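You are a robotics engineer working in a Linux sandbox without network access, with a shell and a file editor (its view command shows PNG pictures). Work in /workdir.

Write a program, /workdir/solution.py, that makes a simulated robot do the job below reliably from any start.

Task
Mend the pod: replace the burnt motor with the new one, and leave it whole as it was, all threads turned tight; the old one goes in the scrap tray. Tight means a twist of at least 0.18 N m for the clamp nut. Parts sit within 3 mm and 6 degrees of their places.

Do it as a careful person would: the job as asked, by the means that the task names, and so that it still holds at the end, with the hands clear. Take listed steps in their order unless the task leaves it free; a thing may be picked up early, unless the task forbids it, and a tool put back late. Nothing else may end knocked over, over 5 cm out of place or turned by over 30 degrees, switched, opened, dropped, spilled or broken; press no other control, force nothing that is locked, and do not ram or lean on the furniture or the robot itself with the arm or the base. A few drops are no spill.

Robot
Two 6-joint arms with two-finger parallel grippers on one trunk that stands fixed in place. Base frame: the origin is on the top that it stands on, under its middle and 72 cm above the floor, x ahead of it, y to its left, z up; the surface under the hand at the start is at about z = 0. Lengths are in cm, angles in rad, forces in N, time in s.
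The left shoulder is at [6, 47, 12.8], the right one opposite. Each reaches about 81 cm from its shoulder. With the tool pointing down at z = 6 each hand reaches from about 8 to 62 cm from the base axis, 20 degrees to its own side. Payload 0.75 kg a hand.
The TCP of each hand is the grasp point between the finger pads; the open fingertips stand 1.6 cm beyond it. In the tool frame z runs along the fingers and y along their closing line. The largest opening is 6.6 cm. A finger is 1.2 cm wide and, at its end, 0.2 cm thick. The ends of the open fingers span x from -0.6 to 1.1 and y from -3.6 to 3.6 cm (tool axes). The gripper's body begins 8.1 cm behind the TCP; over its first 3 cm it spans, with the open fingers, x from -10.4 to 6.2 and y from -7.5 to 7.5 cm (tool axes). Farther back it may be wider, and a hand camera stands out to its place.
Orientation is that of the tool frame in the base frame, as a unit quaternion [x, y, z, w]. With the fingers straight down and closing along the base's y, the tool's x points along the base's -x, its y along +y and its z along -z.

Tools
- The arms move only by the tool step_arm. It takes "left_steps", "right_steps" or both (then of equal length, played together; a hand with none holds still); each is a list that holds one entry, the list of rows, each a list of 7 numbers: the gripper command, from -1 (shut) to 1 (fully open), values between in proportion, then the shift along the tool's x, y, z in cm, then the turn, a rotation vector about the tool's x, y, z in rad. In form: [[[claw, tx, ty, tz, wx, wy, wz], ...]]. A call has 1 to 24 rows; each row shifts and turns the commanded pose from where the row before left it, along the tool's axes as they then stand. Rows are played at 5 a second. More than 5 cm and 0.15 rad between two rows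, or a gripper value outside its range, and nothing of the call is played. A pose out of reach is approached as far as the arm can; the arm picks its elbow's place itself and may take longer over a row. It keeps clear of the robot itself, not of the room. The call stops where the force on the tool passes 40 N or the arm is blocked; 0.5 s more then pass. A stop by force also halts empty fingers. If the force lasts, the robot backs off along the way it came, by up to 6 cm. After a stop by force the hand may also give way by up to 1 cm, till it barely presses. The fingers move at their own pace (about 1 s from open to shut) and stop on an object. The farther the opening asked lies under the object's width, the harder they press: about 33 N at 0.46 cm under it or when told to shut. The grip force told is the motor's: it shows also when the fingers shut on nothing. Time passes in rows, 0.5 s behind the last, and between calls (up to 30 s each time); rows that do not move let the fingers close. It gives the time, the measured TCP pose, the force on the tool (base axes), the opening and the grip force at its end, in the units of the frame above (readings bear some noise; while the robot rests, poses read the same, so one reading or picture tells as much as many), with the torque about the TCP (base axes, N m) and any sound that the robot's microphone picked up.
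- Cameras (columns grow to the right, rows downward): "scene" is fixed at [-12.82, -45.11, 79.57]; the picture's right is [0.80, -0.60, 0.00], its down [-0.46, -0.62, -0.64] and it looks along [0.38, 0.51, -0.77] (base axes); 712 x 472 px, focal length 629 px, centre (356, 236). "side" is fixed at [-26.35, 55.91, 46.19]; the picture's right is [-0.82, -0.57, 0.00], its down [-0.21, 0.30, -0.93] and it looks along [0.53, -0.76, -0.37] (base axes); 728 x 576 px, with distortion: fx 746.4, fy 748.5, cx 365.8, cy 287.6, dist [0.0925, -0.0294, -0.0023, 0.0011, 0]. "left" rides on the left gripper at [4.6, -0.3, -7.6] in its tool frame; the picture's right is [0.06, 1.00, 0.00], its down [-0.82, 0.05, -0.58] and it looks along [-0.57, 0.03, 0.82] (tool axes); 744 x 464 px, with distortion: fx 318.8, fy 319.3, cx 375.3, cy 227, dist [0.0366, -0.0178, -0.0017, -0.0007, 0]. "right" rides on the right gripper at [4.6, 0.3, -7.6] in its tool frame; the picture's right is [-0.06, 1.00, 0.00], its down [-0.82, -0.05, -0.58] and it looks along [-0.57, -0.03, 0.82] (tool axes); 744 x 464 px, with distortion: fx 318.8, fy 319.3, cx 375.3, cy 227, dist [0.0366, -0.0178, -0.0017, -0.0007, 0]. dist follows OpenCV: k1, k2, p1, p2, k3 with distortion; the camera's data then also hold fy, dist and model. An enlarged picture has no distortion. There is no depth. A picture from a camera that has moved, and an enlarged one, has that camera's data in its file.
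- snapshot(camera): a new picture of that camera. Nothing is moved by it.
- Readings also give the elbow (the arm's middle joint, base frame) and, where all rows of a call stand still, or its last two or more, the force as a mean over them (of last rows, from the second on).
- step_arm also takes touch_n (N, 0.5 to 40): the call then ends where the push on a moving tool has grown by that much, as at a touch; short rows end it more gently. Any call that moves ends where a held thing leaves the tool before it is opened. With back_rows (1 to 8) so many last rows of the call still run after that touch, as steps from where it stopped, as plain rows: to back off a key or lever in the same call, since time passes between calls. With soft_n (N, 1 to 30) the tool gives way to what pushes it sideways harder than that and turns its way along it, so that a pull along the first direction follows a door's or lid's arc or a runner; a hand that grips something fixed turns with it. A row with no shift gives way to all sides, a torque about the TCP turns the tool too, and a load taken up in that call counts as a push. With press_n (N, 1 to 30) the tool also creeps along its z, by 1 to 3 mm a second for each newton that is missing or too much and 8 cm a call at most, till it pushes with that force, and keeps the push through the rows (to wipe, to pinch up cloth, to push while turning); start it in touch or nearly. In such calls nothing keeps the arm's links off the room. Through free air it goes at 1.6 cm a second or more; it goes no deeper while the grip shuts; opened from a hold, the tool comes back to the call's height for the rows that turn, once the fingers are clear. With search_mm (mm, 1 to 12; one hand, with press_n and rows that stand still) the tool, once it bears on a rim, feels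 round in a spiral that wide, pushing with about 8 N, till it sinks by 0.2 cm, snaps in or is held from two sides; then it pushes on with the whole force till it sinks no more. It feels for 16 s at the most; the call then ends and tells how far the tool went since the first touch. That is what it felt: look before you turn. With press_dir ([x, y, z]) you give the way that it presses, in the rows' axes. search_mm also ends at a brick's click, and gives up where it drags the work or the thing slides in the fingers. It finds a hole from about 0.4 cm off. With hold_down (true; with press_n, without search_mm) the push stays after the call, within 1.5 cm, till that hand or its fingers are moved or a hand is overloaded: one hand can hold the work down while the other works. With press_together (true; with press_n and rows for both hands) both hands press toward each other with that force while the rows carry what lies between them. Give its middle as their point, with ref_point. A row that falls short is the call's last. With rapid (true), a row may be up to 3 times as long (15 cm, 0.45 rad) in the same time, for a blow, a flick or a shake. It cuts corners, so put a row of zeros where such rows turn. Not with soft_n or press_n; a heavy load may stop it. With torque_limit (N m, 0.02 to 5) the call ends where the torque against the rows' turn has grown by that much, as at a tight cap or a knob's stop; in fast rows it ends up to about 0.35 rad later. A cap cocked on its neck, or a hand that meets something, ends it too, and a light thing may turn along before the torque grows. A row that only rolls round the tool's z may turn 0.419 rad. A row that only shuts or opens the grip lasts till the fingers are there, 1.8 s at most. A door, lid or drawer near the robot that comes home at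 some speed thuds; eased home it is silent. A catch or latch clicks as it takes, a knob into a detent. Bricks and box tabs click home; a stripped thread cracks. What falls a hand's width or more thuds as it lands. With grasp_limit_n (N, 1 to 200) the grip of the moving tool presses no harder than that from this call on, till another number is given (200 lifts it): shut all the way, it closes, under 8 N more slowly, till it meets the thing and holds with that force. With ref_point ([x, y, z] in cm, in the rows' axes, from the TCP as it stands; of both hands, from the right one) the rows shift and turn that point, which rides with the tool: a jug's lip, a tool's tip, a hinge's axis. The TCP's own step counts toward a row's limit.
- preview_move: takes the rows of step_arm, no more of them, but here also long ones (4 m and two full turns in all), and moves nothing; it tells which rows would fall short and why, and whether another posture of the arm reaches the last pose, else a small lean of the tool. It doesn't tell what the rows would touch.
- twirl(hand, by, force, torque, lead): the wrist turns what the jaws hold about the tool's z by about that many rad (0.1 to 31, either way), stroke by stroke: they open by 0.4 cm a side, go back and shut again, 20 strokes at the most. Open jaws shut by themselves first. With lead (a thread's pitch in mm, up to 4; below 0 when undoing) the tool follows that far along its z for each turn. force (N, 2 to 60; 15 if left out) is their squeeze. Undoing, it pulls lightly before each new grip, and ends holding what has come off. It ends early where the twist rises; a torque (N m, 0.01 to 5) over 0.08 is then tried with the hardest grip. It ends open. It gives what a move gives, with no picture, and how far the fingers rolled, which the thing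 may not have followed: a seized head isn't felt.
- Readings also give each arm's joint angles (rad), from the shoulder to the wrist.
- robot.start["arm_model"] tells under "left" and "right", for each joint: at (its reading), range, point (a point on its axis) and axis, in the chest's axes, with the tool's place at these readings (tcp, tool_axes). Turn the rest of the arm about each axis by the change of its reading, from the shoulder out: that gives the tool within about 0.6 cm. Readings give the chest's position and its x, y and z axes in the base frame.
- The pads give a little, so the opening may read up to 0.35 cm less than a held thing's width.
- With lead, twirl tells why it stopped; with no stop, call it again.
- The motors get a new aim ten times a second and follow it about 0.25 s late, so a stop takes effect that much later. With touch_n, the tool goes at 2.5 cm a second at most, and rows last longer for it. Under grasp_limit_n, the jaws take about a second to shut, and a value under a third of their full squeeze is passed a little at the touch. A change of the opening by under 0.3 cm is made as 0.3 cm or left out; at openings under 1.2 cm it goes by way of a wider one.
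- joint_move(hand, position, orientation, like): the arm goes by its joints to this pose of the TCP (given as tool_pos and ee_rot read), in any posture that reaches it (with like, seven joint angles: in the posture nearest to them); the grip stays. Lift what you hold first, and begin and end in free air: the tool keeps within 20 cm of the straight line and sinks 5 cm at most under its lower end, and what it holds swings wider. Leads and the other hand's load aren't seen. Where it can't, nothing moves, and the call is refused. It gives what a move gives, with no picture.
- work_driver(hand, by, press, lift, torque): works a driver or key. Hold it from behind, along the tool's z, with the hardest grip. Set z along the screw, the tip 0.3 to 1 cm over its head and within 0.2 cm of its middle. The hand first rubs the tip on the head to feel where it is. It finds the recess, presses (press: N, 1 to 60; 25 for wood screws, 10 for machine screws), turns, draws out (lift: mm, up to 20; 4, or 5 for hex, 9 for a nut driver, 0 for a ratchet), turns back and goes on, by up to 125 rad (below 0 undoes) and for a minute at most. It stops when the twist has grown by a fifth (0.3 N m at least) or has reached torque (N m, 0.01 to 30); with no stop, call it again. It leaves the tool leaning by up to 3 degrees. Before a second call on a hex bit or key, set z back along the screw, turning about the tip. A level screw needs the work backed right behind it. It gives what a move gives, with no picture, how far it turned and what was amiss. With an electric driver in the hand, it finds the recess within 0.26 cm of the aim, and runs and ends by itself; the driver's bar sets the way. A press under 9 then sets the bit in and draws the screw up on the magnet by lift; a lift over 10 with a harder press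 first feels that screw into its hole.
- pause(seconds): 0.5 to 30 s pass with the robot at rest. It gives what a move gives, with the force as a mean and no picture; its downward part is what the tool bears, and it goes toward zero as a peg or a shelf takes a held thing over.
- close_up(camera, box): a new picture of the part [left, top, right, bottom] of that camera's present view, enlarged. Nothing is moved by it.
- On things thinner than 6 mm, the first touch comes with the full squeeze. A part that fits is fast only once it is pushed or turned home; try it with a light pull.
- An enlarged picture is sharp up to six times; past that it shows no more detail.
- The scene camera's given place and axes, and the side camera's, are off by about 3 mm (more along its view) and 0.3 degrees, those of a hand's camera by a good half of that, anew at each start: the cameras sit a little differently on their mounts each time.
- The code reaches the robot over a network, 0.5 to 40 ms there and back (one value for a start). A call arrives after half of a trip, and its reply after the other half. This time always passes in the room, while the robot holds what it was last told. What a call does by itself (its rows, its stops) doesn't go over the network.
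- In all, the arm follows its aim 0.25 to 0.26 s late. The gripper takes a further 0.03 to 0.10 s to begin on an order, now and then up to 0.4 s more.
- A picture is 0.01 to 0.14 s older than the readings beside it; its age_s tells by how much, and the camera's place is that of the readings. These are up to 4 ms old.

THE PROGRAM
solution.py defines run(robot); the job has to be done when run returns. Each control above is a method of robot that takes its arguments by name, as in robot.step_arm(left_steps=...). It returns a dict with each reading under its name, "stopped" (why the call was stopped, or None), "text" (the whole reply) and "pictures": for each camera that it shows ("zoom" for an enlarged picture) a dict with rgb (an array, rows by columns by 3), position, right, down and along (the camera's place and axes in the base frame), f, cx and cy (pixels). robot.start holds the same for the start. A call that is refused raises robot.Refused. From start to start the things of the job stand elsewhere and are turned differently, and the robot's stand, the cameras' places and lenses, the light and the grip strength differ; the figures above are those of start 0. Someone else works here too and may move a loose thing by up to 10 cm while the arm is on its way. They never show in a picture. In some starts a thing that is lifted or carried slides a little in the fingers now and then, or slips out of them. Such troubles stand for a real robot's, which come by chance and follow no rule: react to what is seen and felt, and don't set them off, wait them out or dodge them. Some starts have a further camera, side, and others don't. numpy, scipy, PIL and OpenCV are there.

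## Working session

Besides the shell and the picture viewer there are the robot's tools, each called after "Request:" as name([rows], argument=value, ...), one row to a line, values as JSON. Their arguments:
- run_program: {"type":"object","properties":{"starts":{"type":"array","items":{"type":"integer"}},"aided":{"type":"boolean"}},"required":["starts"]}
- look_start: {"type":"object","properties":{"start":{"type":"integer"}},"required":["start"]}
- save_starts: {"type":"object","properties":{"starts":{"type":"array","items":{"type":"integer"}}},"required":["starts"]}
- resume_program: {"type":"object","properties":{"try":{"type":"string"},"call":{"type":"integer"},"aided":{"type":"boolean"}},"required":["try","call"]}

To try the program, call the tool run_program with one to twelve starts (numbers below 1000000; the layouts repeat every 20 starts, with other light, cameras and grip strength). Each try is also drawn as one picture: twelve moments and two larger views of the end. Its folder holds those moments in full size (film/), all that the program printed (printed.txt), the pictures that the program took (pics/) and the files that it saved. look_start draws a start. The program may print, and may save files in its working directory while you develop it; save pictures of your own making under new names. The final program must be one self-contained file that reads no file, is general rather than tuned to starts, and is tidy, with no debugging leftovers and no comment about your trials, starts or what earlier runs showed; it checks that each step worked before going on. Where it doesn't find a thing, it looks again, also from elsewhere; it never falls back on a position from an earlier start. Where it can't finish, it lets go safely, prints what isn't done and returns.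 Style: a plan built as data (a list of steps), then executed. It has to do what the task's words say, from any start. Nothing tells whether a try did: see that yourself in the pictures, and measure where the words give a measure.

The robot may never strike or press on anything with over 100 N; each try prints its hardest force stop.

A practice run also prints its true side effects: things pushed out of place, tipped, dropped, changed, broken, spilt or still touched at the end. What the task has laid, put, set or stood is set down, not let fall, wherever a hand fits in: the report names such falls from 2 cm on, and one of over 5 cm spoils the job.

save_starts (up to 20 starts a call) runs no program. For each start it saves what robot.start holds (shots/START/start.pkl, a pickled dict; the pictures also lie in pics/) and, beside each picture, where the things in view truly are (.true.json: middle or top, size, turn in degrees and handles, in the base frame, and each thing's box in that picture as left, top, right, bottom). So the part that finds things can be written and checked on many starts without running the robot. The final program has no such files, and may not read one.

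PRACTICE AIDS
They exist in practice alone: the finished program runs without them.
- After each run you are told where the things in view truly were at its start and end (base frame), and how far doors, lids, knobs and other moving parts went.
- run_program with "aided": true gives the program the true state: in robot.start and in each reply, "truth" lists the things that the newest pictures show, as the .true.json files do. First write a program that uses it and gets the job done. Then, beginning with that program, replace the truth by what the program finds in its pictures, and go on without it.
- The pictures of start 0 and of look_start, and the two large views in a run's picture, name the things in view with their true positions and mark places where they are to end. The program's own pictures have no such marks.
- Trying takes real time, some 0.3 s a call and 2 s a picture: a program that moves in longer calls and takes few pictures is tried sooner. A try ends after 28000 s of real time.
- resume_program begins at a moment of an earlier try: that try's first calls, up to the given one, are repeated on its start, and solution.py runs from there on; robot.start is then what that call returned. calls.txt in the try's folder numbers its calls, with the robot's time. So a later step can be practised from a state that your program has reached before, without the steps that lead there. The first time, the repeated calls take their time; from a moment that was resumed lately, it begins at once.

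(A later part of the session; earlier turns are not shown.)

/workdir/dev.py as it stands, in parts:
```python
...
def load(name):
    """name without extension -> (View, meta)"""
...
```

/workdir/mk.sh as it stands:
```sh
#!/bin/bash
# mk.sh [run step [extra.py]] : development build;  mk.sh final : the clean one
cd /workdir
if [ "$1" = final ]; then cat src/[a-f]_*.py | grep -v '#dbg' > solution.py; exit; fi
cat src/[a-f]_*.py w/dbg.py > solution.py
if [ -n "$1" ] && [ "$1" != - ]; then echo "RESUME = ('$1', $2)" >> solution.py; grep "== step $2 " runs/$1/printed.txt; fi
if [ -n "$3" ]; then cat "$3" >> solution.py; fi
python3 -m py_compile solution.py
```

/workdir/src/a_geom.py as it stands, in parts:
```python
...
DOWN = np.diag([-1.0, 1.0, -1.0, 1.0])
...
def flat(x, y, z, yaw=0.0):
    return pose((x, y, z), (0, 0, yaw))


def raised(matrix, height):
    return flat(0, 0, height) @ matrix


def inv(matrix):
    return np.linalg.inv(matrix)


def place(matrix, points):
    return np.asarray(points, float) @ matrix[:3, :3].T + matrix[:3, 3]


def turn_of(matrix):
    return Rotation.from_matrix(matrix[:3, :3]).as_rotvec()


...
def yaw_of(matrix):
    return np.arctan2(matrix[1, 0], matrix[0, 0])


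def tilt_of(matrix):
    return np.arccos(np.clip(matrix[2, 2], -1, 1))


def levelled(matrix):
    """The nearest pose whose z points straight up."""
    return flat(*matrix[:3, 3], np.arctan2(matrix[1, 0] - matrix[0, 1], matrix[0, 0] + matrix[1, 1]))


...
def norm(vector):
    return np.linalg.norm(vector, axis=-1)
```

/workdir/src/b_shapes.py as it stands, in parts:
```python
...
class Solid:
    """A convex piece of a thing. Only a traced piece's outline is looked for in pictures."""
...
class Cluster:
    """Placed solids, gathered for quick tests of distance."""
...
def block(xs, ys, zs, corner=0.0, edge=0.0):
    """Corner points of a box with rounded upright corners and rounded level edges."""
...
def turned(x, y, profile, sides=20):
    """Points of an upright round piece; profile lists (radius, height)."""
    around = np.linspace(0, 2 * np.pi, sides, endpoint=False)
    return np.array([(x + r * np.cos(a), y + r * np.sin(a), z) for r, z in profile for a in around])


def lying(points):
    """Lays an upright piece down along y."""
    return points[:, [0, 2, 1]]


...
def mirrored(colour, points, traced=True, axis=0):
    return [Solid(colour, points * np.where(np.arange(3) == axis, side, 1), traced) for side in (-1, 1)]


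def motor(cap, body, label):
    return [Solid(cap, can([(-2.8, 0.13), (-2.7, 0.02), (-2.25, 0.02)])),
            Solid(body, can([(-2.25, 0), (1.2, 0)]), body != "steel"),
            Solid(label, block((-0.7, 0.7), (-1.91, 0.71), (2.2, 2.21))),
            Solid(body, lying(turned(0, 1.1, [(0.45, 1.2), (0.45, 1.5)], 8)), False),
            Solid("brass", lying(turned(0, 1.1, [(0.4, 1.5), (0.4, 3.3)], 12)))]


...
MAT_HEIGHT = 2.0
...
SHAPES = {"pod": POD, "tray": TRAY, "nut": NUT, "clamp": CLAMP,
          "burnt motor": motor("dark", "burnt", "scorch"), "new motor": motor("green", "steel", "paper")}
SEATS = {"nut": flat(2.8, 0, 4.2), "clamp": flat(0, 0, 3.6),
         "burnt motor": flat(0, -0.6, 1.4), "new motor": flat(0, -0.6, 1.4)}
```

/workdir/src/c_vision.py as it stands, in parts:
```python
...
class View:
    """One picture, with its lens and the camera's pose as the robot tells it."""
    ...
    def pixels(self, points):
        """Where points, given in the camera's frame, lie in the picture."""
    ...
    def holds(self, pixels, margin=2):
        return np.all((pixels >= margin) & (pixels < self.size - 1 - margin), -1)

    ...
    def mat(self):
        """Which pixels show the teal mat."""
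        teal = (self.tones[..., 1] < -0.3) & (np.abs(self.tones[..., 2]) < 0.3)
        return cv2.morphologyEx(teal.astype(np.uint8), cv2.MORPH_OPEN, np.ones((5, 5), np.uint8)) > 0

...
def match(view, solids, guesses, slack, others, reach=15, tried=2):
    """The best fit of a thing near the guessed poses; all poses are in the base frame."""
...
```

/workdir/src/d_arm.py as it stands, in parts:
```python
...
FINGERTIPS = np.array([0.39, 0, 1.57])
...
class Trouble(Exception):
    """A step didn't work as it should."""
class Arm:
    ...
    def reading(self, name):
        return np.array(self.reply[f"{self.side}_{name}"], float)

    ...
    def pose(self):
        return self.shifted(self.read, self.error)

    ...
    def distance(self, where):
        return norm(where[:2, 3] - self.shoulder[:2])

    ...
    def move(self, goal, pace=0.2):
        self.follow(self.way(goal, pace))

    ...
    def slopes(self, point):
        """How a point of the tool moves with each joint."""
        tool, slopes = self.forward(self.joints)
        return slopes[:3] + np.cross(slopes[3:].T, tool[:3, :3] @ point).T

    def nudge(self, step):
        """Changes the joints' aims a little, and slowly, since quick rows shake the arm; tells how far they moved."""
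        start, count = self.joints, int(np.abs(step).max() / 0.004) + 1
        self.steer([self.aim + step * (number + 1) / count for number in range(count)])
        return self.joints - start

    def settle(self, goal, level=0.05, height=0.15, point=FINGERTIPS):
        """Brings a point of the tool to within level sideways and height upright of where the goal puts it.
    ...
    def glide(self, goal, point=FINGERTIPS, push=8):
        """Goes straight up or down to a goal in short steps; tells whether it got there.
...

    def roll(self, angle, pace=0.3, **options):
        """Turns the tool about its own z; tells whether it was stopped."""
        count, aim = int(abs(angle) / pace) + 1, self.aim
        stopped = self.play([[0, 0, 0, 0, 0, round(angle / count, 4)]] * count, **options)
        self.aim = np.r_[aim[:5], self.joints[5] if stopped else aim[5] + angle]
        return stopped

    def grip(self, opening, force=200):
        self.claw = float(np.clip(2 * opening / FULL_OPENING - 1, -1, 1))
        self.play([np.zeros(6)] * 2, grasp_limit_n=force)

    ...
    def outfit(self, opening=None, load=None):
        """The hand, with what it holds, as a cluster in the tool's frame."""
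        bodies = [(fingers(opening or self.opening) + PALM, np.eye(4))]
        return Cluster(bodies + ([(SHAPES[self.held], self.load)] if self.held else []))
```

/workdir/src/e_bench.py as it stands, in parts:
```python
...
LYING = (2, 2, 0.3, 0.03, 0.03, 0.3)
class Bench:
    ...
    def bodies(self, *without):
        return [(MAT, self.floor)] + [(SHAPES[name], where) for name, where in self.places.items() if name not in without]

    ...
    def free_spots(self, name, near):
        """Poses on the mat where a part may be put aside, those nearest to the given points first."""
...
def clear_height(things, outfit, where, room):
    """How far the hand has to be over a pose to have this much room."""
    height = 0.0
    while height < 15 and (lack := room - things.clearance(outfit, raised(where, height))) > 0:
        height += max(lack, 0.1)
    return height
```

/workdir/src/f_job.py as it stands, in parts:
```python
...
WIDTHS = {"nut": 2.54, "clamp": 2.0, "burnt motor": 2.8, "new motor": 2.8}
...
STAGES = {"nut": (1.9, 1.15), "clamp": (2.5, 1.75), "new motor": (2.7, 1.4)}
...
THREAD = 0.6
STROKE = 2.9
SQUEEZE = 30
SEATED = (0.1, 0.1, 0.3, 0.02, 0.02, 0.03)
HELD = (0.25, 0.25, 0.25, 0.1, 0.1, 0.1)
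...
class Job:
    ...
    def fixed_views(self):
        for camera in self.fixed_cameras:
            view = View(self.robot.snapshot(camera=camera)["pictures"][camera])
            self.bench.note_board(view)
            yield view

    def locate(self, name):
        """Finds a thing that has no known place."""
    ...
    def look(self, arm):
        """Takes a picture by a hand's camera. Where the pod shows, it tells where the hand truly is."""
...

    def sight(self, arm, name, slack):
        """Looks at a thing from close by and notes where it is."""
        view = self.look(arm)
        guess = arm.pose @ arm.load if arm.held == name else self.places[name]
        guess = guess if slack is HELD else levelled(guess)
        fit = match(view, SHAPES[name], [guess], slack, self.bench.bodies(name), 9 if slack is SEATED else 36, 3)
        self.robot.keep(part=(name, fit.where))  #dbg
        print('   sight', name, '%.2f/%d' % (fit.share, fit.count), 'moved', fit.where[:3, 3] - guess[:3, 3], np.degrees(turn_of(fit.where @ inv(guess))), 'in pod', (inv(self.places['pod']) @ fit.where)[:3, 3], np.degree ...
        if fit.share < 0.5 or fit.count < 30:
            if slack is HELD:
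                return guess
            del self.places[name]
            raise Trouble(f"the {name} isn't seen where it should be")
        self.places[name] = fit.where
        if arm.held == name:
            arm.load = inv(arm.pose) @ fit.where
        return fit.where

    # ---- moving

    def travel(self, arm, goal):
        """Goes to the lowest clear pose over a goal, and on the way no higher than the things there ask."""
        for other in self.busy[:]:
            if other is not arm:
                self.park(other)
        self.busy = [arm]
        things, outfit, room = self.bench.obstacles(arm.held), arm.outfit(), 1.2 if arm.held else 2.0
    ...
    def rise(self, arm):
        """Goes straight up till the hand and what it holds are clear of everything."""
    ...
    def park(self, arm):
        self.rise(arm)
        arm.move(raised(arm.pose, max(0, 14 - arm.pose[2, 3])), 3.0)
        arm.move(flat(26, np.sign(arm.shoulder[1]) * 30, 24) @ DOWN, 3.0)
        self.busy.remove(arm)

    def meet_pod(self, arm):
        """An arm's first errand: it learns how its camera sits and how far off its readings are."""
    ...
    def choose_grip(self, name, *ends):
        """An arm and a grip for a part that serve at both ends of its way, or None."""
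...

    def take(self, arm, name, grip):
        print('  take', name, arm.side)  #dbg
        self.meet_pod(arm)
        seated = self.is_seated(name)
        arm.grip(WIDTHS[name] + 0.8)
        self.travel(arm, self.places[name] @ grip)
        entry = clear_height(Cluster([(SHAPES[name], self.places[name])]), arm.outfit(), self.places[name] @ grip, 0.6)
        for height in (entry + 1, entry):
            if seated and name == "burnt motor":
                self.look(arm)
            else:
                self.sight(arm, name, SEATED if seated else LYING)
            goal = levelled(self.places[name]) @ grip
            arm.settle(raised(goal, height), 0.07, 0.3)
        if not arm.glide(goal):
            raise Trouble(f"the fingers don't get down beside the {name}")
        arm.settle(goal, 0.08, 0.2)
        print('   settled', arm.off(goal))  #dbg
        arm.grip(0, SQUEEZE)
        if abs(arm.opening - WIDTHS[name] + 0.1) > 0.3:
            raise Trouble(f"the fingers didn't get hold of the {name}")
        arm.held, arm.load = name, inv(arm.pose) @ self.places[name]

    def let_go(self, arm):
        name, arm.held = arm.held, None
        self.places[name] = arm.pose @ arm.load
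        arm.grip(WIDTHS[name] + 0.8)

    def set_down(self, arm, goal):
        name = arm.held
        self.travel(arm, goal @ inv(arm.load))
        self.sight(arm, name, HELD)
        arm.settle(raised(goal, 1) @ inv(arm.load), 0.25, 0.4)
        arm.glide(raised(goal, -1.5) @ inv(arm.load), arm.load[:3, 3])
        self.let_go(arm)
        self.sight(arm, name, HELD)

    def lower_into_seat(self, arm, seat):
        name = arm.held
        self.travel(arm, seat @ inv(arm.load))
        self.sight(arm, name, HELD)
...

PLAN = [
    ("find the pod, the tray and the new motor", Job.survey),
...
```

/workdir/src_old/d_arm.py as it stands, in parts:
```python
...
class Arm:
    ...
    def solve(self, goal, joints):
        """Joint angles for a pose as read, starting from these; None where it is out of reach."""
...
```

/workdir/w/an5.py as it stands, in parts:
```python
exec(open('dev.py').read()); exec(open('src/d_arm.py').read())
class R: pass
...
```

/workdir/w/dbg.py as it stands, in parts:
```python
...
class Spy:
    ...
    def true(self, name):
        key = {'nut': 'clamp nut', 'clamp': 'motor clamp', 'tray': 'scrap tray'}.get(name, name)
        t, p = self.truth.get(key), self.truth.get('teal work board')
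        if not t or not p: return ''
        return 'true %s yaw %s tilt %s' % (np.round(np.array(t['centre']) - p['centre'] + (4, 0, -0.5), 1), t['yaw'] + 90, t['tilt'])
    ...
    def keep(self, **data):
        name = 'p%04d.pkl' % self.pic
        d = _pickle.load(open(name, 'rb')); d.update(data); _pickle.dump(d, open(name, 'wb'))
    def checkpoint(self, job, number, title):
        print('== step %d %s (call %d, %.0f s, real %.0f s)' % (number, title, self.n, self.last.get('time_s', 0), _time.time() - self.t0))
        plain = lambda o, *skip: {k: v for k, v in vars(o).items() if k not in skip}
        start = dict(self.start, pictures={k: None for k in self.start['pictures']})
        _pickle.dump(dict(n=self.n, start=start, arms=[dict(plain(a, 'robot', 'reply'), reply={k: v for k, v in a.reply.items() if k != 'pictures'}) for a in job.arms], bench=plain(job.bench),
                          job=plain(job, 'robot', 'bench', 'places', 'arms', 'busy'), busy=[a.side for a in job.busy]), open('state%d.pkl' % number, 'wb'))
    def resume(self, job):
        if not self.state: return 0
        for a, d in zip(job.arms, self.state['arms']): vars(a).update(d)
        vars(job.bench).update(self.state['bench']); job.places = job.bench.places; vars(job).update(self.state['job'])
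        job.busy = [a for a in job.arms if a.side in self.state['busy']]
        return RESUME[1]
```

View /workdir/w/t.png

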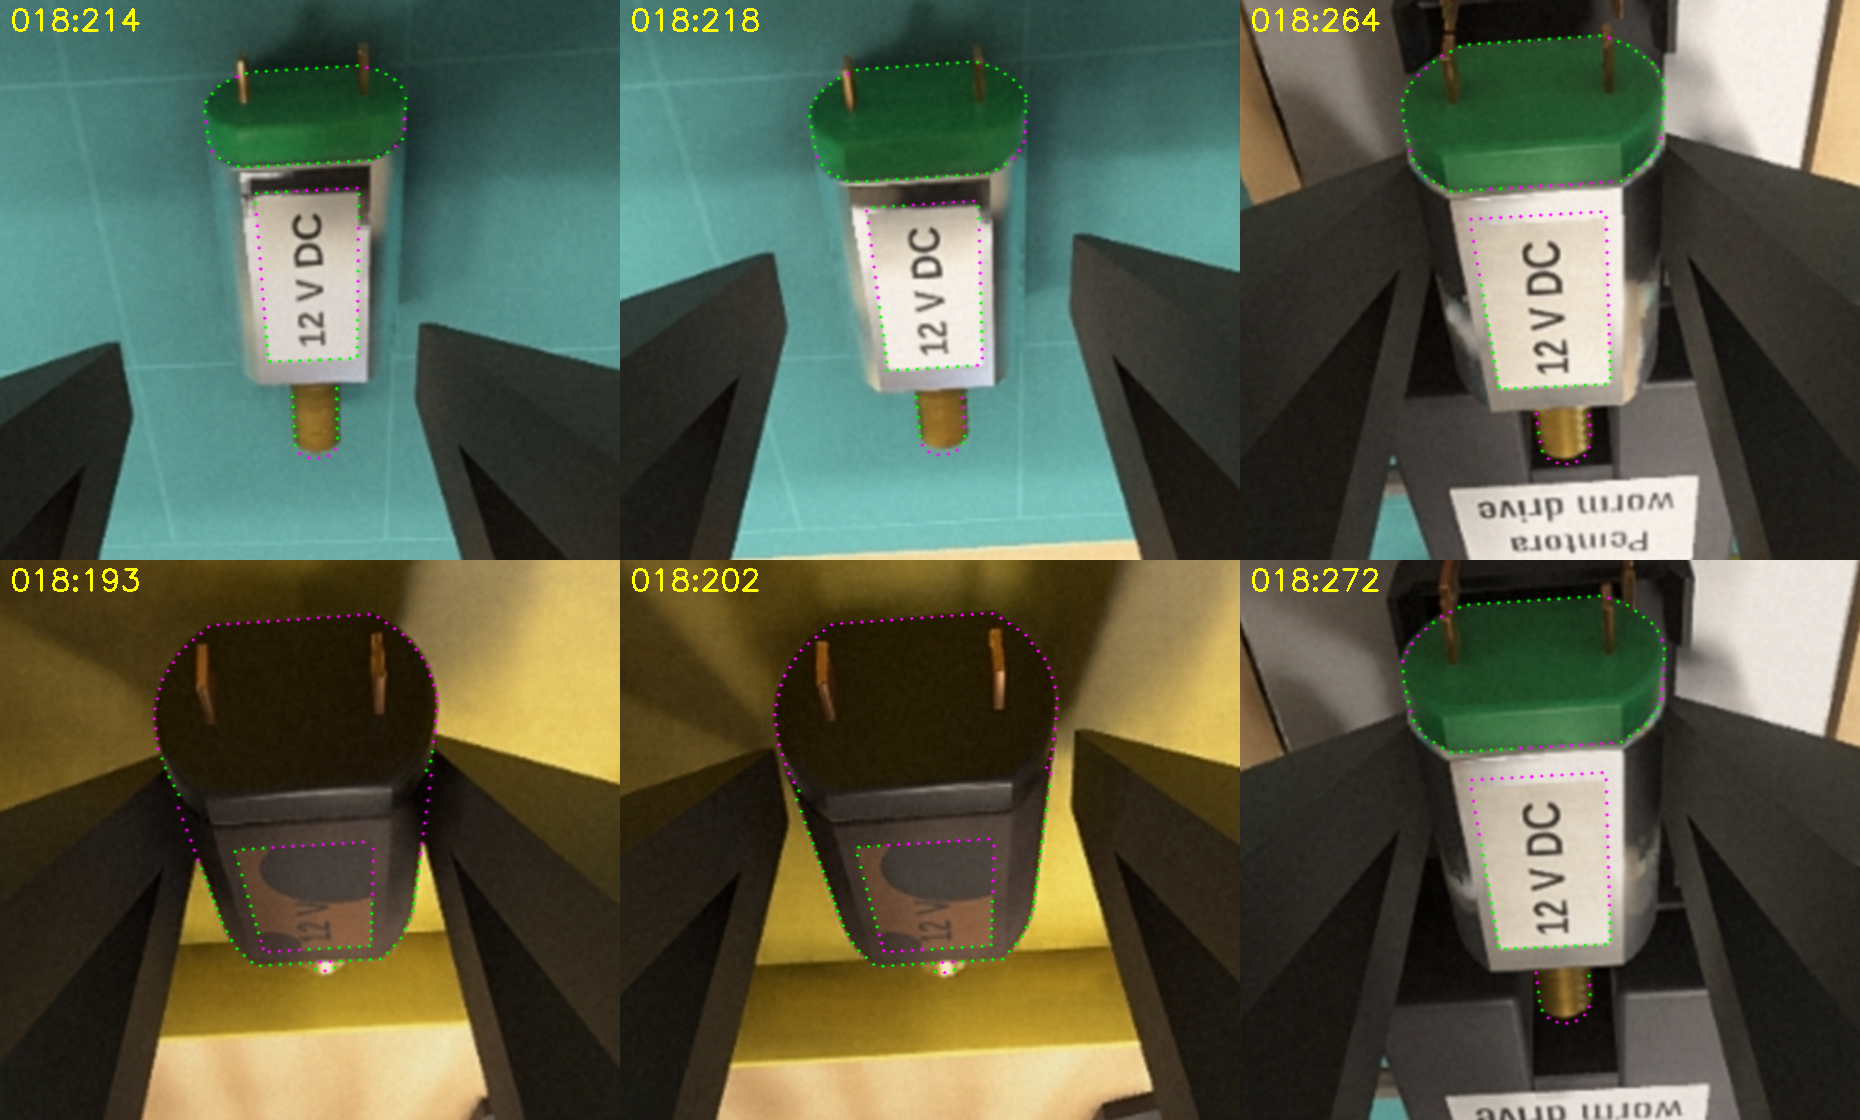

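```bash
cd /workdir && python3 - <<'E'
s=open('src/b_shapes.py').read()
s=s.replace('''            Solid("brass", lying(turned(0, 1.1, [(0.4, 1.5), (0.4, 3.3)], 12)))]''',
'''            Solid("brass", lying(turned(0, 1.1, [(0.38, 1.5), (0.38, 3.2)], 12))),
            *mirrored("brass", block((0.77, 0.83), (-3.3, -2.8), (0.9, 1.3)), False)]''')
open('src/b_shapes.py','w').write(s)

s=open('src/d_arm.py').read()
s=s.replace('''    def roll(self, angle, pace=0.3, **options):
        """Turns the tool about its own z; tells whether it was stopped."""
        count, aim = int(abs(angle) / pace) + 1, self.aim
''','''    def lean(self, shift, point):
        """Asks elbow and wrist for a small shift of a point of the tool, whatever it touches."""
        step = np.r_[0, 0, np.linalg.solve(self.slopes(point)[:, 2:5], shift), 0]
        self.nudge(step)

    def roll(self, to, pace=0.3, **options):
        """Turns the last joint to an angle; tells whether it was stopped."""
        angle = np.clip(to, *self.limits[5] + (0.1, -0.1)) - self.aim[5]
        count, aim = int(abs(angle) / pace) + 1, self.aim
''')
open('src/d_arm.py','w').write(s)

s=open('src/f_job.py').read()
a=s.index('    def sight(self, arm, name, slack):'); b=s.index('    # ---- moving')
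s=s[:a]+'''    def sight(self, arm, name, guess, slack):
        """Looks for a thing near a guessed pose, from close by; tells whether it is there and notes just where."""
        view = self.look(arm)
        guess = arm.pose @ arm.load if guess is None else guess
        fit = match(view, SHAPES[name], [guess], slack, self.bench.bodies(name), 9 if slack is SEATED else 36, 3)
        self.robot.keep(part=(name, fit.where), guess=guess, slack=slack)  #dbg
        print('   sight', name, '%.2f/%d' % (fit.share, fit.count), 'moved', fit.where[:3, 3] - guess[:3, 3], np.degrees(turn_of(fit.where @ inv(guess))), 'in pod', (inv(self.places['pod']) @ fit.where)[:3, 3], np.degrees(turn_of(inv(self.places['pod']) @ fit.where)), '|', self.robot.true(name))  #dbg
        if fit.share < (0.35 if 'motor' in name else 0.45) or fit.count < 25:
            return False
        self.places[name] = fit.where
        return True

    def expect(self, arm, name, guess, slack):
        if not self.sight(arm, name, guess, slack):
            del self.places[name]
            raise Trouble(f"the {name} isn't seen where it should be")
        return self.places[name]

    def sight_load(self, arm):
        """Sees how a part sits in the fingers, where it may have slid; gives its pose."""
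        if self.sight(arm, arm.held, None, HELD):
            arm.load = inv(arm.pose) @ self.places[arm.held]
        return arm.pose @ arm.load

'''+s[b:]
a=s.index('    def take(self, arm, name, grip):'); b=s.index('PLAN = [')
s=s[:a]+'''    def take(self, arm, name, grip):
        print('  take', name, arm.side)  #dbg
        self.meet_pod(arm)
        seated = self.is_seated(name)
        arm.grip(WIDTHS[name] + 0.8)
        self.travel(arm, self.places[name] @ grip)
        entry = clear_height(Cluster([(SHAPES[name], self.places[name])]), arm.outfit(), self.places[name] @ grip, 0.6)
        for height in (entry + 1, entry):
            if seated and name == "burnt motor":
                self.look(arm)
            else:
                self.expect(arm, name, self.rested(self.places[name]), SEATED if seated else LYING if tilt_of(self.places[name]) < 0.1 else HELD)
            goal = self.rested(self.places[name]) @ grip
            arm.settle(raised(goal, height), 0.07, 0.3)
        if not arm.glide(goal):
            raise Trouble(f"the fingers don't get down beside the {name}")
        arm.settle(goal, 0.08, 0.2)
        print('   settled', arm.off(goal))  #dbg
        arm.grip(0, SQUEEZE)
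        if abs(arm.opening - WIDTHS[name] + 0.1) > 0.3:
            raise Trouble(f"the fingers didn't get hold of the {name}")
        arm.held, arm.load = name, inv(arm.pose) @ self.places[name]

    @staticmethod
    def rested(where):
        return levelled(where) if tilt_of(where) < 0.1 else where

    def let_go(self, arm):
        name, arm.held = arm.held, None
        self.places[name] = arm.pose @ arm.load
        arm.grip(WIDTHS[name] + 0.8)

    def set_down(self, arm, goal):
        name = arm.held
        self.travel(arm, goal @ inv(arm.load))
        self.sight_load(arm)
        arm.settle(raised(goal, 1) @ inv(arm.load), 0.25, 0.4)
        arm.glide(raised(goal, -1.5) @ inv(arm.load), arm.load[:3, 3])
        self.let_go(arm)
        self.expect(arm, name, levelled(self.places[name]), LYING)

    def lower_into_seat(self, arm, seat):
        """Lines a part up over its seat and lowers it; where it lands on a rim, it is slid towards the middle."""
        name = arm.held
        self.travel(arm, self.nearest(seat, arm) @ inv(arm.load))
        self.sight_load(arm)
        for height in STAGES[name]:
            for _ in range(3):
                arm.settle(raised(self.nearest(seat, arm), height) @ inv(arm.load), 0.04, 0.2, arm.load[:3, 3])
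                if norm(self.sight_load(arm)[:2, 3] - seat[:2, 3]) < 0.06:
                    break
        for _ in range(5):
            arm.glide(raised(self.nearest(seat, arm), -0.8) @ inv(arm.load), arm.load[:3, 3], 10)
            off = self.sight_load(arm)[:3, 3] - seat[:3, 3]
            if off[2] < 0.15:
                return
            print('   blocked', off)  #dbg
            arm.lean(np.r_[-off[:2] * (1 + 0.1 / norm(off[:2])), 0], arm.load[:3, 3])
        raise Trouble(f"the {name} doesn't go down into its place")

    def nearest(self, seat, arm):
        return flat(*seat[:3, 3], yaw_of(arm.pose @ arm.load)) if arm.held == "nut" else seat

    def seat(self, name):
        return self.places["pod"] @ SEATS[name]

    def is_seated(self, name):
        return norm(self.places[name][:3, 3] - self.seat(name)[:3, 3]) < 0.2 and tilt_of(self.places[name]) < 0.08

    def fetch(self, name, goal):
        """Takes a part with a hand that can bring it to the goal; where no hand can, it goes by way of the mat."""
        for arm in self.arms:
            if arm.held == name:
                return arm
        if not self.choose_grip(name, self.places[name], goal):
            spot = self.aside(name, goal)
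            self.set_down(self.fetch(name, spot), spot)
        choice = self.choose_grip(name, self.places[name], goal)
        if not choice:
            raise Trouble(f"no hand can bring the {name} there")
        self.take(choice[0], name, choice[1])
        return choice[0]

    def aside(self, name, *bound):
        """A free spot on the mat that a part can be brought to, and from there to where it is bound."""
        ends = [self.places[name], *bound]
        for spot in self.bench.free_spots(name, [end[:3, 3] for end in ends]):
            if all(self.choose_grip(name, end, spot) for end in ends):
                return spot
        raise Trouble(f"there is no room for the {name}")

    def recover(self):
        """After a trouble: frees the empty hand and finds what is missing."""
        for arm in self.busy:
            if arm.held and arm.opening < 1.0:
                print('   SLIP', arm.held, (inv(self.places['pod']) @ arm.pose @ arm.load)[:3, 3])  #dbg
                del self.places[arm.held]
                arm.held = None
            if not arm.held:
                arm.grip(max(arm.opening + 0.8, 3.4))
                self.rise(arm)
        for name in SHAPES:
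            if name not in self.places:
                self.locate(name)

    # ---- the nut

    def over_stud(self, arm):
        return flat(*self.seat("nut")[:2, 3], self.seat("nut")[2, 3] + 1.05 + FINGERTIPS[2], yaw_of(arm.pose @ DOWN)) @ DOWN

    def nut_height(self):
        return self.places["nut"][2, 3] - self.seat("nut")[2, 3]

    def regrip(self, arm, roll, force):
        """Lets go of the nut, turns the wrist to this angle, sees how high the nut stands and takes hold again."""
        arm.grip(WIDTHS["nut"] + 0.9)
        arm.roll(roll)
        self.expect(arm, "nut", raised(self.seat("nut"), self.nut_height()), SEATED)
        arm.settle(self.over_stud(arm), 0.05, 0.1, np.zeros(3))
        arm.grip(0, force)
        if abs(arm.opening - WIDTHS["nut"] + 0.1) > 0.3:
            raise Trouble("the fingers didn't get hold of the nut")

    # ---- the steps

    def survey(self):
        for name in ("pod", "tray", "new motor"):
            self.locate(name)
            for part in ("nut", "clamp", "burnt motor"):
                self.places[part] = self.seat(part)

    def unscrew(self, name):
        if norm(self.places[name][:2, 3] - self.seat(name)[:2, 3]) > 0.3:
            return
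        arm = min(self.arms, key=lambda arm: arm.distance(self.seat(name)))
        self.meet_pod(arm)
        arm.grip(WIDTHS[name] + 0.9)
        self.travel(arm, self.over_stud(arm))
        self.look(arm)
        arm.settle(raised(self.over_stud(arm), 0.9), 0.07, 0.3, np.zeros(3))
        for stroke in range(7):
            self.regrip(arm, STROKE, 200 if stroke == 0 else 20)
            arm.roll(-STROKE)
            print('   stroke', arm.off(self.over_stud(arm), np.zeros(3)), arm.reading('contact_force'), arm.reading('wrist_torque'), arm.opening)  #dbg
        arm.grip(0, SQUEEZE)
        self.places[name] = raised(self.seat(name), THREAD)
        arm.held, arm.load = name, inv(arm.pose) @ self.places[name]
        self.sight_load(arm)
        self.rise(arm)
        self.sight_load(arm)
        arm.roll(0)
        self.places[name] = arm.pose @ arm.load

    def put_aside(self, name):
        if self.places[name][2, 3] > MAT_HEIGHT + 0.4 or tilt_of(self.places[name]) > 0.1:
            spot = self.aside(name)
            self.set_down(self.fetch(name, spot), spot)

    def scrap(self, name):
        goal = flat(*self.places["tray"][:2, 3], MAT_HEIGHT + 0.4, yaw_of(self.places[name]))
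        self.set_down(self.fetch(name, goal), goal)

    def fit(self, name):
        if not self.is_seated(name):
            arm = self.fetch(name, self.seat(name))
            self.lower_into_seat(arm, self.seat(name) @ pose((0, -0.03 * (name == "clamp"), 0)))
            self.let_go(arm)
            self.expect(arm, name, self.seat(name), SEATED)
        if not self.is_seated(name):
            raise Trouble(f"the {name} doesn't sit in its place")

    def screw_on(self, name):
        top = raised(self.seat(name), THREAD - 0.05)
        arm = self.fetch(name, flat(*top[:3, 3], yaw_of(self.places[name])))
        self.travel(arm, self.nearest(top, arm) @ inv(arm.load))
        arm.roll(-STROKE)
        self.lower_into_seat(arm, top)
        arm.held = None
        for stroke in range(10):
            arm.lean((0, 0, -0.1), np.zeros(3))
            stopped = arm.roll(STROKE, torque_limit=0.15)
            print('   stroke', stopped, arm.joints[5], arm.off(self.over_stud(arm), np.zeros(3)), arm.reading('contact_force'), arm.reading('wrist_torque'), arm.opening)  #dbg
            if stopped and self.nut_height() < 0.2:
                break
            self.regrip(arm, -STROKE, 12)

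    def tighten(self, name):
        arm = self.busy[0]
        self.regrip(arm, -1.0, 200)
        for _ in range(24):
            arm.roll(arm.aim[5] + 0.02)
            print('   tight', arm.joints[5], round(arm.aim[5], 3), arm.reading('contact_force'), arm.reading('wrist_torque'), arm.opening, self.robot.true(name))  #dbg
            if arm.reading("wrist_torque")[2] < -0.4:
                break
        arm.roll(arm.joints[5])
        arm.grip(WIDTHS[name] + 0.9)
        self.sight(arm, name, self.seat(name), SEATED)

    def withdraw(self):
        for arm in self.busy[:]:
            self.park(arm)


PLAN = [
    ("find the pod, the tray and the new motor", Job.survey),
    ("unscrew the clamp nut", Job.unscrew, "nut"),
    ("put the clamp nut aside", Job.put_aside, "nut"),
    ("take the clamp off", Job.put_aside, "clamp"),
    ("lay the burnt motor in the scrap tray", Job.scrap, "burnt motor"),
    ("fit the new motor", Job.fit, "new motor"),
    ("fit the clamp", Job.fit, "clamp"),
    ("screw the clamp nut on", Job.screw_on, "nut"),
    ("tighten the clamp nut", Job.tighten, "nut"),
    ("take the hands away", Job.withdraw),
]


def run(robot):
    robot = Spy(robot)  #dbg
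    job = Job(robot)
    first = robot.resume(job)  #dbg
    for number, (title, step, *things) in enumerate(PLAN):
        if number < first: continue  #dbg
        robot.checkpoint(job, number, title)  #dbg
        for attempt in range(4):
            try:
                if attempt:
                    job.recover()
                step(job, *things)
                break
            except Trouble as trouble:
                print(f"Trouble: {title}: {trouble}")
        else:
            print(f"Not done: {title}")
            return
    print("Done.")
'''
open('src/f_job.py','w').write(s)
E
python3 - <<'E'
import json
t=json.load(open('/workdir/shots/0/pics/000_scene.true.json'))
for x in t['things']: print(x)
import pickle
d=pickle.load(open('/workdir/runs/019_start0/p0349.pkl','rb'))
for x in d['truth']: print(x)
E
```

```text
{'name': 'new motor', 'centre': [19.9, -24.5, 3.1], 'size': [6.6, 2.8, 2.2], 'yaw': 0.0, 'tilt': 0, 'foot_top_z': [2.0, 4.2], 'box': [442, 379, 486, 417]}
{'name': 'motor clamp', 'centre': [23.7, -6.0, 6.3], 'size': [2.0, 7.4, 1.4], 'yaw': -90.0, 'tilt': 0, 'foot_top_z': [5.6, 7.0], 'box': [373, 268, 419, 298]}
{'name': 'clamp nut', 'centre': [26.5, -6.0, 6.9], 'size': [2.6, 2.6, 1.5], 'yaw': -90.0, 'tilt': 0, 'foot_top_z': [6.2, 7.7], 'box': [403, 256, 421, 276]}
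{'name': 'burnt motor', 'centre': [23.7, -6.6, 4.5], 'size': [6.6, 2.8, 2.2], 'yaw': -90.0, 'tilt': 0, 'foot_top_z': [3.4, 5.6], 'box': [385, 272, 418, 308]}
{'name': 'scrap tray', 'top': [23.2, 13.5, 2.4], 'size': [11.8, 9.8], 'yaw': -90.0}
{'name': 'scrap tray', 'centre': [23.2, 13.5, 3.2], 'size': [12.6, 10.6, 2.4], 'yaw': -90.0, 'tilt': 0, 'foot_top_z': [2.0, 4.4], 'box': [269, 173, 367, 257]}
{'name': 'drive pod base', 'centre': [25.7, -5.9, 5.4], 'size': [14.3, 11.6, 6.7], 'yaw': -90.0, 'tilt': 0, 'foot_top_z': [2.0, 8.7], 'box': [348, 222, 445, 341]}
{'name': 'teal work board', 'centre': [27.7, -6.0, 1.5], 'size': [62.0, 33.0, 3.0], 'yaw': -90.0, 'tilt': 0, 'foot_top_z': [0.0, 3.0], 'box': [220, 132, 609, 472]}
{'name': 'pod leaflet', 'centre': [54.4, -6.0, 13.3], 'size': [42.0, 19.3, 26.5], 'yaw': -90.0, 'tilt': 0, 'foot_top_z': [0.0, 26.5], 'box': [413, 6, 712, 324]}
{'name': 'new motor', 'centre': [23.8, -6.5, 4.5], 'size': [6.6, 2.8, 2.2], 'yaw': -90.0, 'tilt': 0, 'foot_top_z': [3.4, 5.6]}
{'name': 'motor clamp', 'centre': [23.8, -6.0, 6.7], 'size': [2.0, 7.4, 1.4], 'yaw': -90.0, 'tilt': 13, 'foot_top_z': [5.8, 7.6]}
{'name': 'clamp nut', 'centre': [34.4, -9.9, 2.8], 'size': [2.6, 2.6, 1.5], 'yaw': -93.0, 'tilt': 0, 'foot_top_z': [2.0, 3.5]}
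{'name': 'burnt motor', 'centre': [23.3, 13.7, 3.5], 'size': [6.6, 2.8, 2.2], 'yaw': -89.0, 'tilt': 0, 'foot_top_z': [2.4, 4.6]}
{'name': 'scrap tray', 'top': [23.2, 13.5, 2.4], 'size': [11.8, 9.8], 'yaw': -90.0}
{'name': 'drive pod base', 'centre': [25.7, -5.8, 5.4], 'size': [14.3, 11.6, 6.7], 'yaw': -90.0, 'tilt': 0, 'foot_top_z': [2.0, 8.7]}
{'name': 'teal work board', 'centre': [27.7, -6.0, 1.5], 'size': [62.0, 33.0, 3.0], 'yaw': -90.0, 'tilt': 0, 'foot_top_z': [0.0, 3.0]}
{'name': 'scrap tray', 'centre': [23.2, 13.5, 3.2], 'size': [12.6, 10.6, 2.4], 'yaw': -90.0, 'tilt': 0, 'foot_top_z': [2.0, 4.4]}
{'name': 'pod leaflet', 'centre': [54.4, -6.0, 13.3], 'size': [42.0, 19.3, 26.5], 'yaw': -90.0, 'tilt': 0, 'foot_top_z': [0.0, 26.5]}
```

```bash
cd /workdir && cat > w/x2.py <<'E'
KEYS = {'nut': 'clamp nut', 'clamp': 'motor clamp', 'tray': 'scrap tray', 'pod': 'motor clamp'}
HALF = {'nut': 0.75, 'clamp': 0.7, 'tray': 1.2, 'pod': 4.3}
_locate = Job.locate
def locate(self, name):
    if name == 'pod':
        return _locate(self, name)
    first = len(self.busy) == 2
    if not first:
        arm = self.busy[0]
        self.look(arm)
        arm.grip(6.6); arm.move(raised(arm.pose, 5), 1.0); self.look(arm)
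        self.withdraw()
    for v in self.fixed_views(): pass
    t = self.robot.truth.get(KEYS.get(name, name))
    print('   LOCATE', name, self.robot.true(name), 'p%d' % self.robot.pic)
    if t is None: raise SystemError('unseen')
    if not first:
        v = View(self.robot.start['pictures']['scene'])
        c = v.pixels(place(inv(v.pose), t['centre']))
        if v.holds(c, 10): self.robot.close_up(camera='scene', box=[int(x) for x in (max(c[0] - 90, 0), max(c[1] - 60, 0), min(c[0] + 90, 712), min(c[1] + 60, 472))])
    if t['tilt'] > 5 and not (name == 'nut' and t['tilt'] > 175): raise SystemError('tilted')
    self.places[name] = flat(*t['centre'][:2], t['centre'][2] - HALF.get(name, 1.1), np.radians(t['yaw'] + 90))
Job.locate = locate
E
./mk.sh - 0 w/x2.py
```

```text
(no output)
```

Request:
run_program(starts=[0,2], aided=true)

```text
start 0: the program ran to its end; ended at 697 s after 585 calls; force stops 0; side effects: dp nut is still touched; picture: runs/021_start0/film.png
truly, at the start (base frame, cm): new motor middle [19.9, -24.5, 3.1], turned 0.0 degrees; motor clamp middle [23.7, -6.0, 6.3], turned -90.0 degrees; clamp nut middle [26.5, -6.0, 6.9], turned -90.0 degrees; burnt motor middle [23.7, -6.6, 4.5], turned -90.0 degrees; scrap tray top [23.2, 13.5, 2.4], turned -90.0 degrees; scrap tray middle [23.2, 13.5, 3.2], turned -90.0 degrees; drive pod base middle [25.7, -5.9, 5.4], turned -90.0 degrees; teal work board middle [27.7, -6.0, 1.5], turned -90.0 degrees; pod leaflet middle [54.4, -6.0, 13.3], turned -90.0 degrees
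truly, at the end (base frame, cm): new motor middle [27.8, -8.7, 5.5], turned 15.0 degrees; motor clamp middle [28.0, -8.4, 7.3], turned 33.0 degrees; clamp nut middle [26.5, -6.1, 8.5], turned -27.0 degrees; burnt motor middle [23.8, 13.9, 3.5], turned -89.0 degrees; scrap tray top [23.2, 13.5, 2.4], turned -90.0 degrees; drive pod base middle [26.6, -6.9, 6.4], turned 15.0 degrees; teal work board middle [27.7, -6.0, 1.5], turned -90.0 degrees; scrap tray middle [23.2, 13.5, 3.2], turned -90.0 degrees; pod leaflet middle [54.4, -6.0, 13.3], turned -90.0 degrees
lt 0
   blocked [-0.09 -0.14  0.71]
      glide off [-0.09 -0.18  1.5 ] behind -0.01 lag [-1.99 23.62 -5.   -5.    4.   -4.  ] [ 6.6 11.5  7.4]
      glide off [-0.09 -0.17  1.5 ] behind 0.24 lag [-1.99 29.39 -5.13 -5.43  2.39 -4.89] [1.1 4.8 5.1]
      glide off [-0.08 -0.17  1.5 ] behind 0.49 lag [-2.   30.17 -0.25 -6.17 -9.21 -7.79] [0.5 3.3 9.1]
      glide off [-0.08 -0.17  1.49] behind 0.73 lag [-2.   37.94 -5.38 -6.59 -5.82 -8.68] [ 4.3  7.2 15.2]
   look p568 r 0.09/20 tcp [3.04 0.2  7.51] yaw -131 err [-0.27 -0.57 -0.  ] [ 0.73  1.95 -0.31] w 2.46
   sight nut 0.68/36 moved [0.01 0.   0.  ] [ 0.   -0.07  0.08] in pod [ 2.72 -0.17  5.45] [-0.39 -0.67 50.44] | true [ 2.7 -0.1  6.5] yaw 62.0 tilt 0
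   blocked [-0.08 -0.17  0.7 ]
      glide off [-0.02 -0.06  1.51] behind -0.00 lag [-1.99 20.63  4.   -3.   -1.   -3.  ] [ 6.6 12.   8.4]
      glide off [-0.02 -0.07  1.51] behind 0.25 lag [-1.99 23.45  5.8  -3.43 -5.57 -3.92] [ 7.3 11.  10.5]
      glide off [-0.02 -0.09  1.5 ] behind 0.50 lag [-1.98 34.26 -3.41 -1.87  0.86 -4.83] [ 7.  12.7 11.3]
      glide off [-0.02 -0.09  1.5 ] behind 0.75 lag [-1.98 37.08  2.39 -2.3  -4.71 -5.75] [ 4.5  9.7 15.3]
      glide off [-0.01 -0.08  1.5 ] behind 0.99 lag [-1.98 40.89  2.18 -2.73 -7.28 -6.67] [ 4.9  8.9 15.9]
   look p576 r 0.11/24 tcp [3.1  0.22 7.52] yaw -131 err [-0.27 -0.57 -0.  ] [ 0.73  1.95 -0.31] w 2.46
   sight nut 0.67/37 moved [0.   0.01 0.01] [-0.01 -0.    0.06] in pod [ 2.79 -0.15  5.46] [-0.55 -0.92 50.41] | true [ 2.8 -0.1  6.5] yaw 63.0 tilt 0
   blocked [-0.01 -0.15  0.71]
      glide off [-0.01 -0.13  1.5 ] behind -0.01 lag [-1.99 18.6   6.   -5.   -1.   -3.  ] [ 5.5 11.3  8.3]
      glide off [-0.03 -0.18  1.51] behind 0.25 lag [-1.99 28.41 -2.19 -3.44  1.42 -3.93] [4.9 8.3 7.7]
      glide off [-0.03 -0.19  1.51] behind 0.50 lag [-2.   29.22  4.63 -3.88 -6.16 -4.85] [ 3.9  8.1 10.1]
      glide off [-0.02 -0.19  1.5 ] behind 0.74 lag [ -2.    32.02   7.44  -4.31 -11.73  -7.78] [ 4.1 10.4 13.2]
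      glide off [-0.05 -0.18  1.5 ] behind 0.99 lag [ -2.01  35.83   9.26  -4.75 -12.31  -8.7 ] [ 5.1  8.7 15.5]
   look p584 r 0.09/19 tcp [3.04 0.07 7.53] yaw -132 err [-0.27 -0.57 -0.  ] [ 0.73  1.95 -0.31] w 2.46
   sight nut 0.62/35 moved [-0. -0.  0.] [-0.32  0.2   0.25] in pod [ 2.73 -0.29  5.48] [-0.69 -0.86 50.51] | true [ 2.7 -0.2  6.5] yaw 62.0 tilt 0
   blocked [-0.07 -0.29  0.73]
Trouble: screw the clamp nut on: the nut doesn't go down into its place
Not done: screw the clamp nut on

start 2: the program ran to its end; ended at 684 s after 552 calls; force stops 0; side effects: none; picture: runs/021_start2/film.png
truly, at the start (base frame, cm): new motor middle [19.9, -19.5, 3.1], turned 0.0 degrees; motor clamp middle [23.7, -1.0, 6.3], turned -90.0 degrees; clamp nut middle [26.5, -1.0, 6.9], turned -90.0 degrees; burnt motor middle [23.7, -1.6, 4.5], turned -90.0 degrees; scrap tray top [23.2, 18.5, 2.4], turned -90.0 degrees; drive pod base middle [25.7, -0.9, 5.4], turned -90.0 degrees; scrap tray middle [23.2, 18.5, 3.2], turned -90.0 degrees; teal work board middle [27.7, -1.0, 1.5], turned -90.0 degrees; pod leaflet middle [54.4, -1.0, 13.3], turned -90.0 degrees
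truly, at the end (base frame, cm): new motor middle [27.5, 1.4, 5.5], turned 138.0 degrees; motor clamp middle [27.2, 1.4, 7.3], turned 153.0 degrees; clamp nut middle [26.0, -1.1, 8.4], turned -168.0 degrees; burnt motor middle [22.9, 17.9, 3.5], turned -90.0 degrees; scrap tray top [23.2, 18.5, 2.4], turned -90.0 degrees; drive pod base middle [26.7, -0.6, 6.4], turned 138.0 degrees; teal work board middle [27.7, -1.0, 1.5], turned -90.0 degrees; scrap tray middle [23.2, 18.5, 3.2], turned -90.0 degrees; pod leaflet middle [54.4, -1.0, 13.3], turned -90.0 degrees
.16 28.4   4.06  2.95  1.34  2.67] [ 0.6  0.9 -5.4]
  [528 step_arm] ['stops so far: 1']
      glide off [0.07 0.11 0.42] behind 0.41 lag [ 0.16 26.86 10.07  2.9  -1.12  2.91] [ 1.   0.4 -5.1]
  [529 step_arm] ['stops so far: 1']
      glide off [-0.02  0.01  0.16] behind 0.40 lag [ 0.16 26.32  8.07  2.35  0.38 -0.85] [ 0.4  0.7 -5.4]
  [530 step_arm] ['stops so far: 1']
      glide off [-0.01  0.01 -0.05] behind 0.35 lag [ 0.16 24.27 11.97  2.31 -4.45 -0.69] [-1.5 -0.3 -5.2]
   look p531 r 0.68/201 tcp [2.84 0.03 6.7 ] yaw -127 err [ 0.15  0.61 -2.05] [-4.65  4.74  1.21] w 2.5
   sight nut 0.75/47 moved [ 0.   -0.    0.01] [-0.24  0.06 -0.31] in pod [ 2.75 -0.06  4.58] [-1.09  1.23  5.99] | true [ 2.9 -0.1  7.4] yaw 190.0 tilt 6
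  [532 step_arm] ['stops so far: 1']
  [533 step_arm] ['stops so far: 1']
   stroke False 2.892 [ 0.12 -0.01 -0.54] [ 0.4 -1.1 -4.8] [-0.14  0.01  0.06] 2.47
  [534 step_arm] ['stops so far: 1']
  [535 step_arm] ['stops so far: 1']
   look p536 r 0.13/39 tcp [2.82 0.09 6.32] yaw -127 err [ 0.15  0.61 -2.05] [-4.65  4.74  1.21] w 3.48
   sight nut 0.06/4 moved [ 0.    0.04 -0.24] [-0.02 -0.06  0.  ] in pod [2.8  0.04 4.33] [-0.02 -0.06  0.  ] | true [ 2.3 -0.1  6.4] yaw -78.0 tilt 0
Trouble: screw the clamp nut on: the nut isn't seen where it should be
  [537 step_arm] ['stops so far: 1']
  [538 step_arm] ['stops so far: 1']
      glide off [0.1  0.18 0.63] behind -1.23 lag [ 2.16 -1.17  3.   -1.71 -0.   -1.  ] [-0.2  1.  -1.7]
  [539 step_arm] ['stops so far: 1']
   rise 2.27 [0.22 0.14 0.18] [-1.9 -3.3 -2.4]
   look p540 r 0.13/44 tcp [3.04 0.2  8.77] yaw -126 err [ 0.15  0.61 -2.05] [-4.65  4.74  1.21] w 4.27
  [541 step_arm] ['stops so far: 1']
  [542 step_arm] ['stops so far: 1']
   look p543 r 0.21/82 tcp [ 3.01  0.18 14.93] yaw -126 err [ 0.15  0.61 -2.05] [-4.65  4.74  1.21] w 6.58
  [544 step_arm] ['stops so far: 1']
  [545 step_arm] ['stops so far: 1']
  [546 step_arm] ['stops so far: 1']
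   LOCATE nut true [ 2.3 -0.1  6.4] yaw -78.0 tilt 0 p548
  take nut right
  [550 step_arm] ['stops so far: 1']
  [551 step_arm] ['stops so far: 1']
   travel off [ 0.51 -0.42 -0.67]
   look p552 r 0.12/15 tcp [ 2.58 -1.06 10.15] yaw 11 err [ 0.15  0.61 -2.05] [-4.65  4.74  1.21] w 3.38
   sight nut 0.14/6 moved [0.3  0.99 0.01] [-0.02  0.    0.37] in pod [2.37 0.32 5.66] [ -0.02  -0.01 -77.38] | true [ 2.3 -0.1  6.4] yaw -78.0 tilt 0
Trouble: screw the clamp nut on: the nut isn't seen where it should be
Not done: screw the clamp nut on
```

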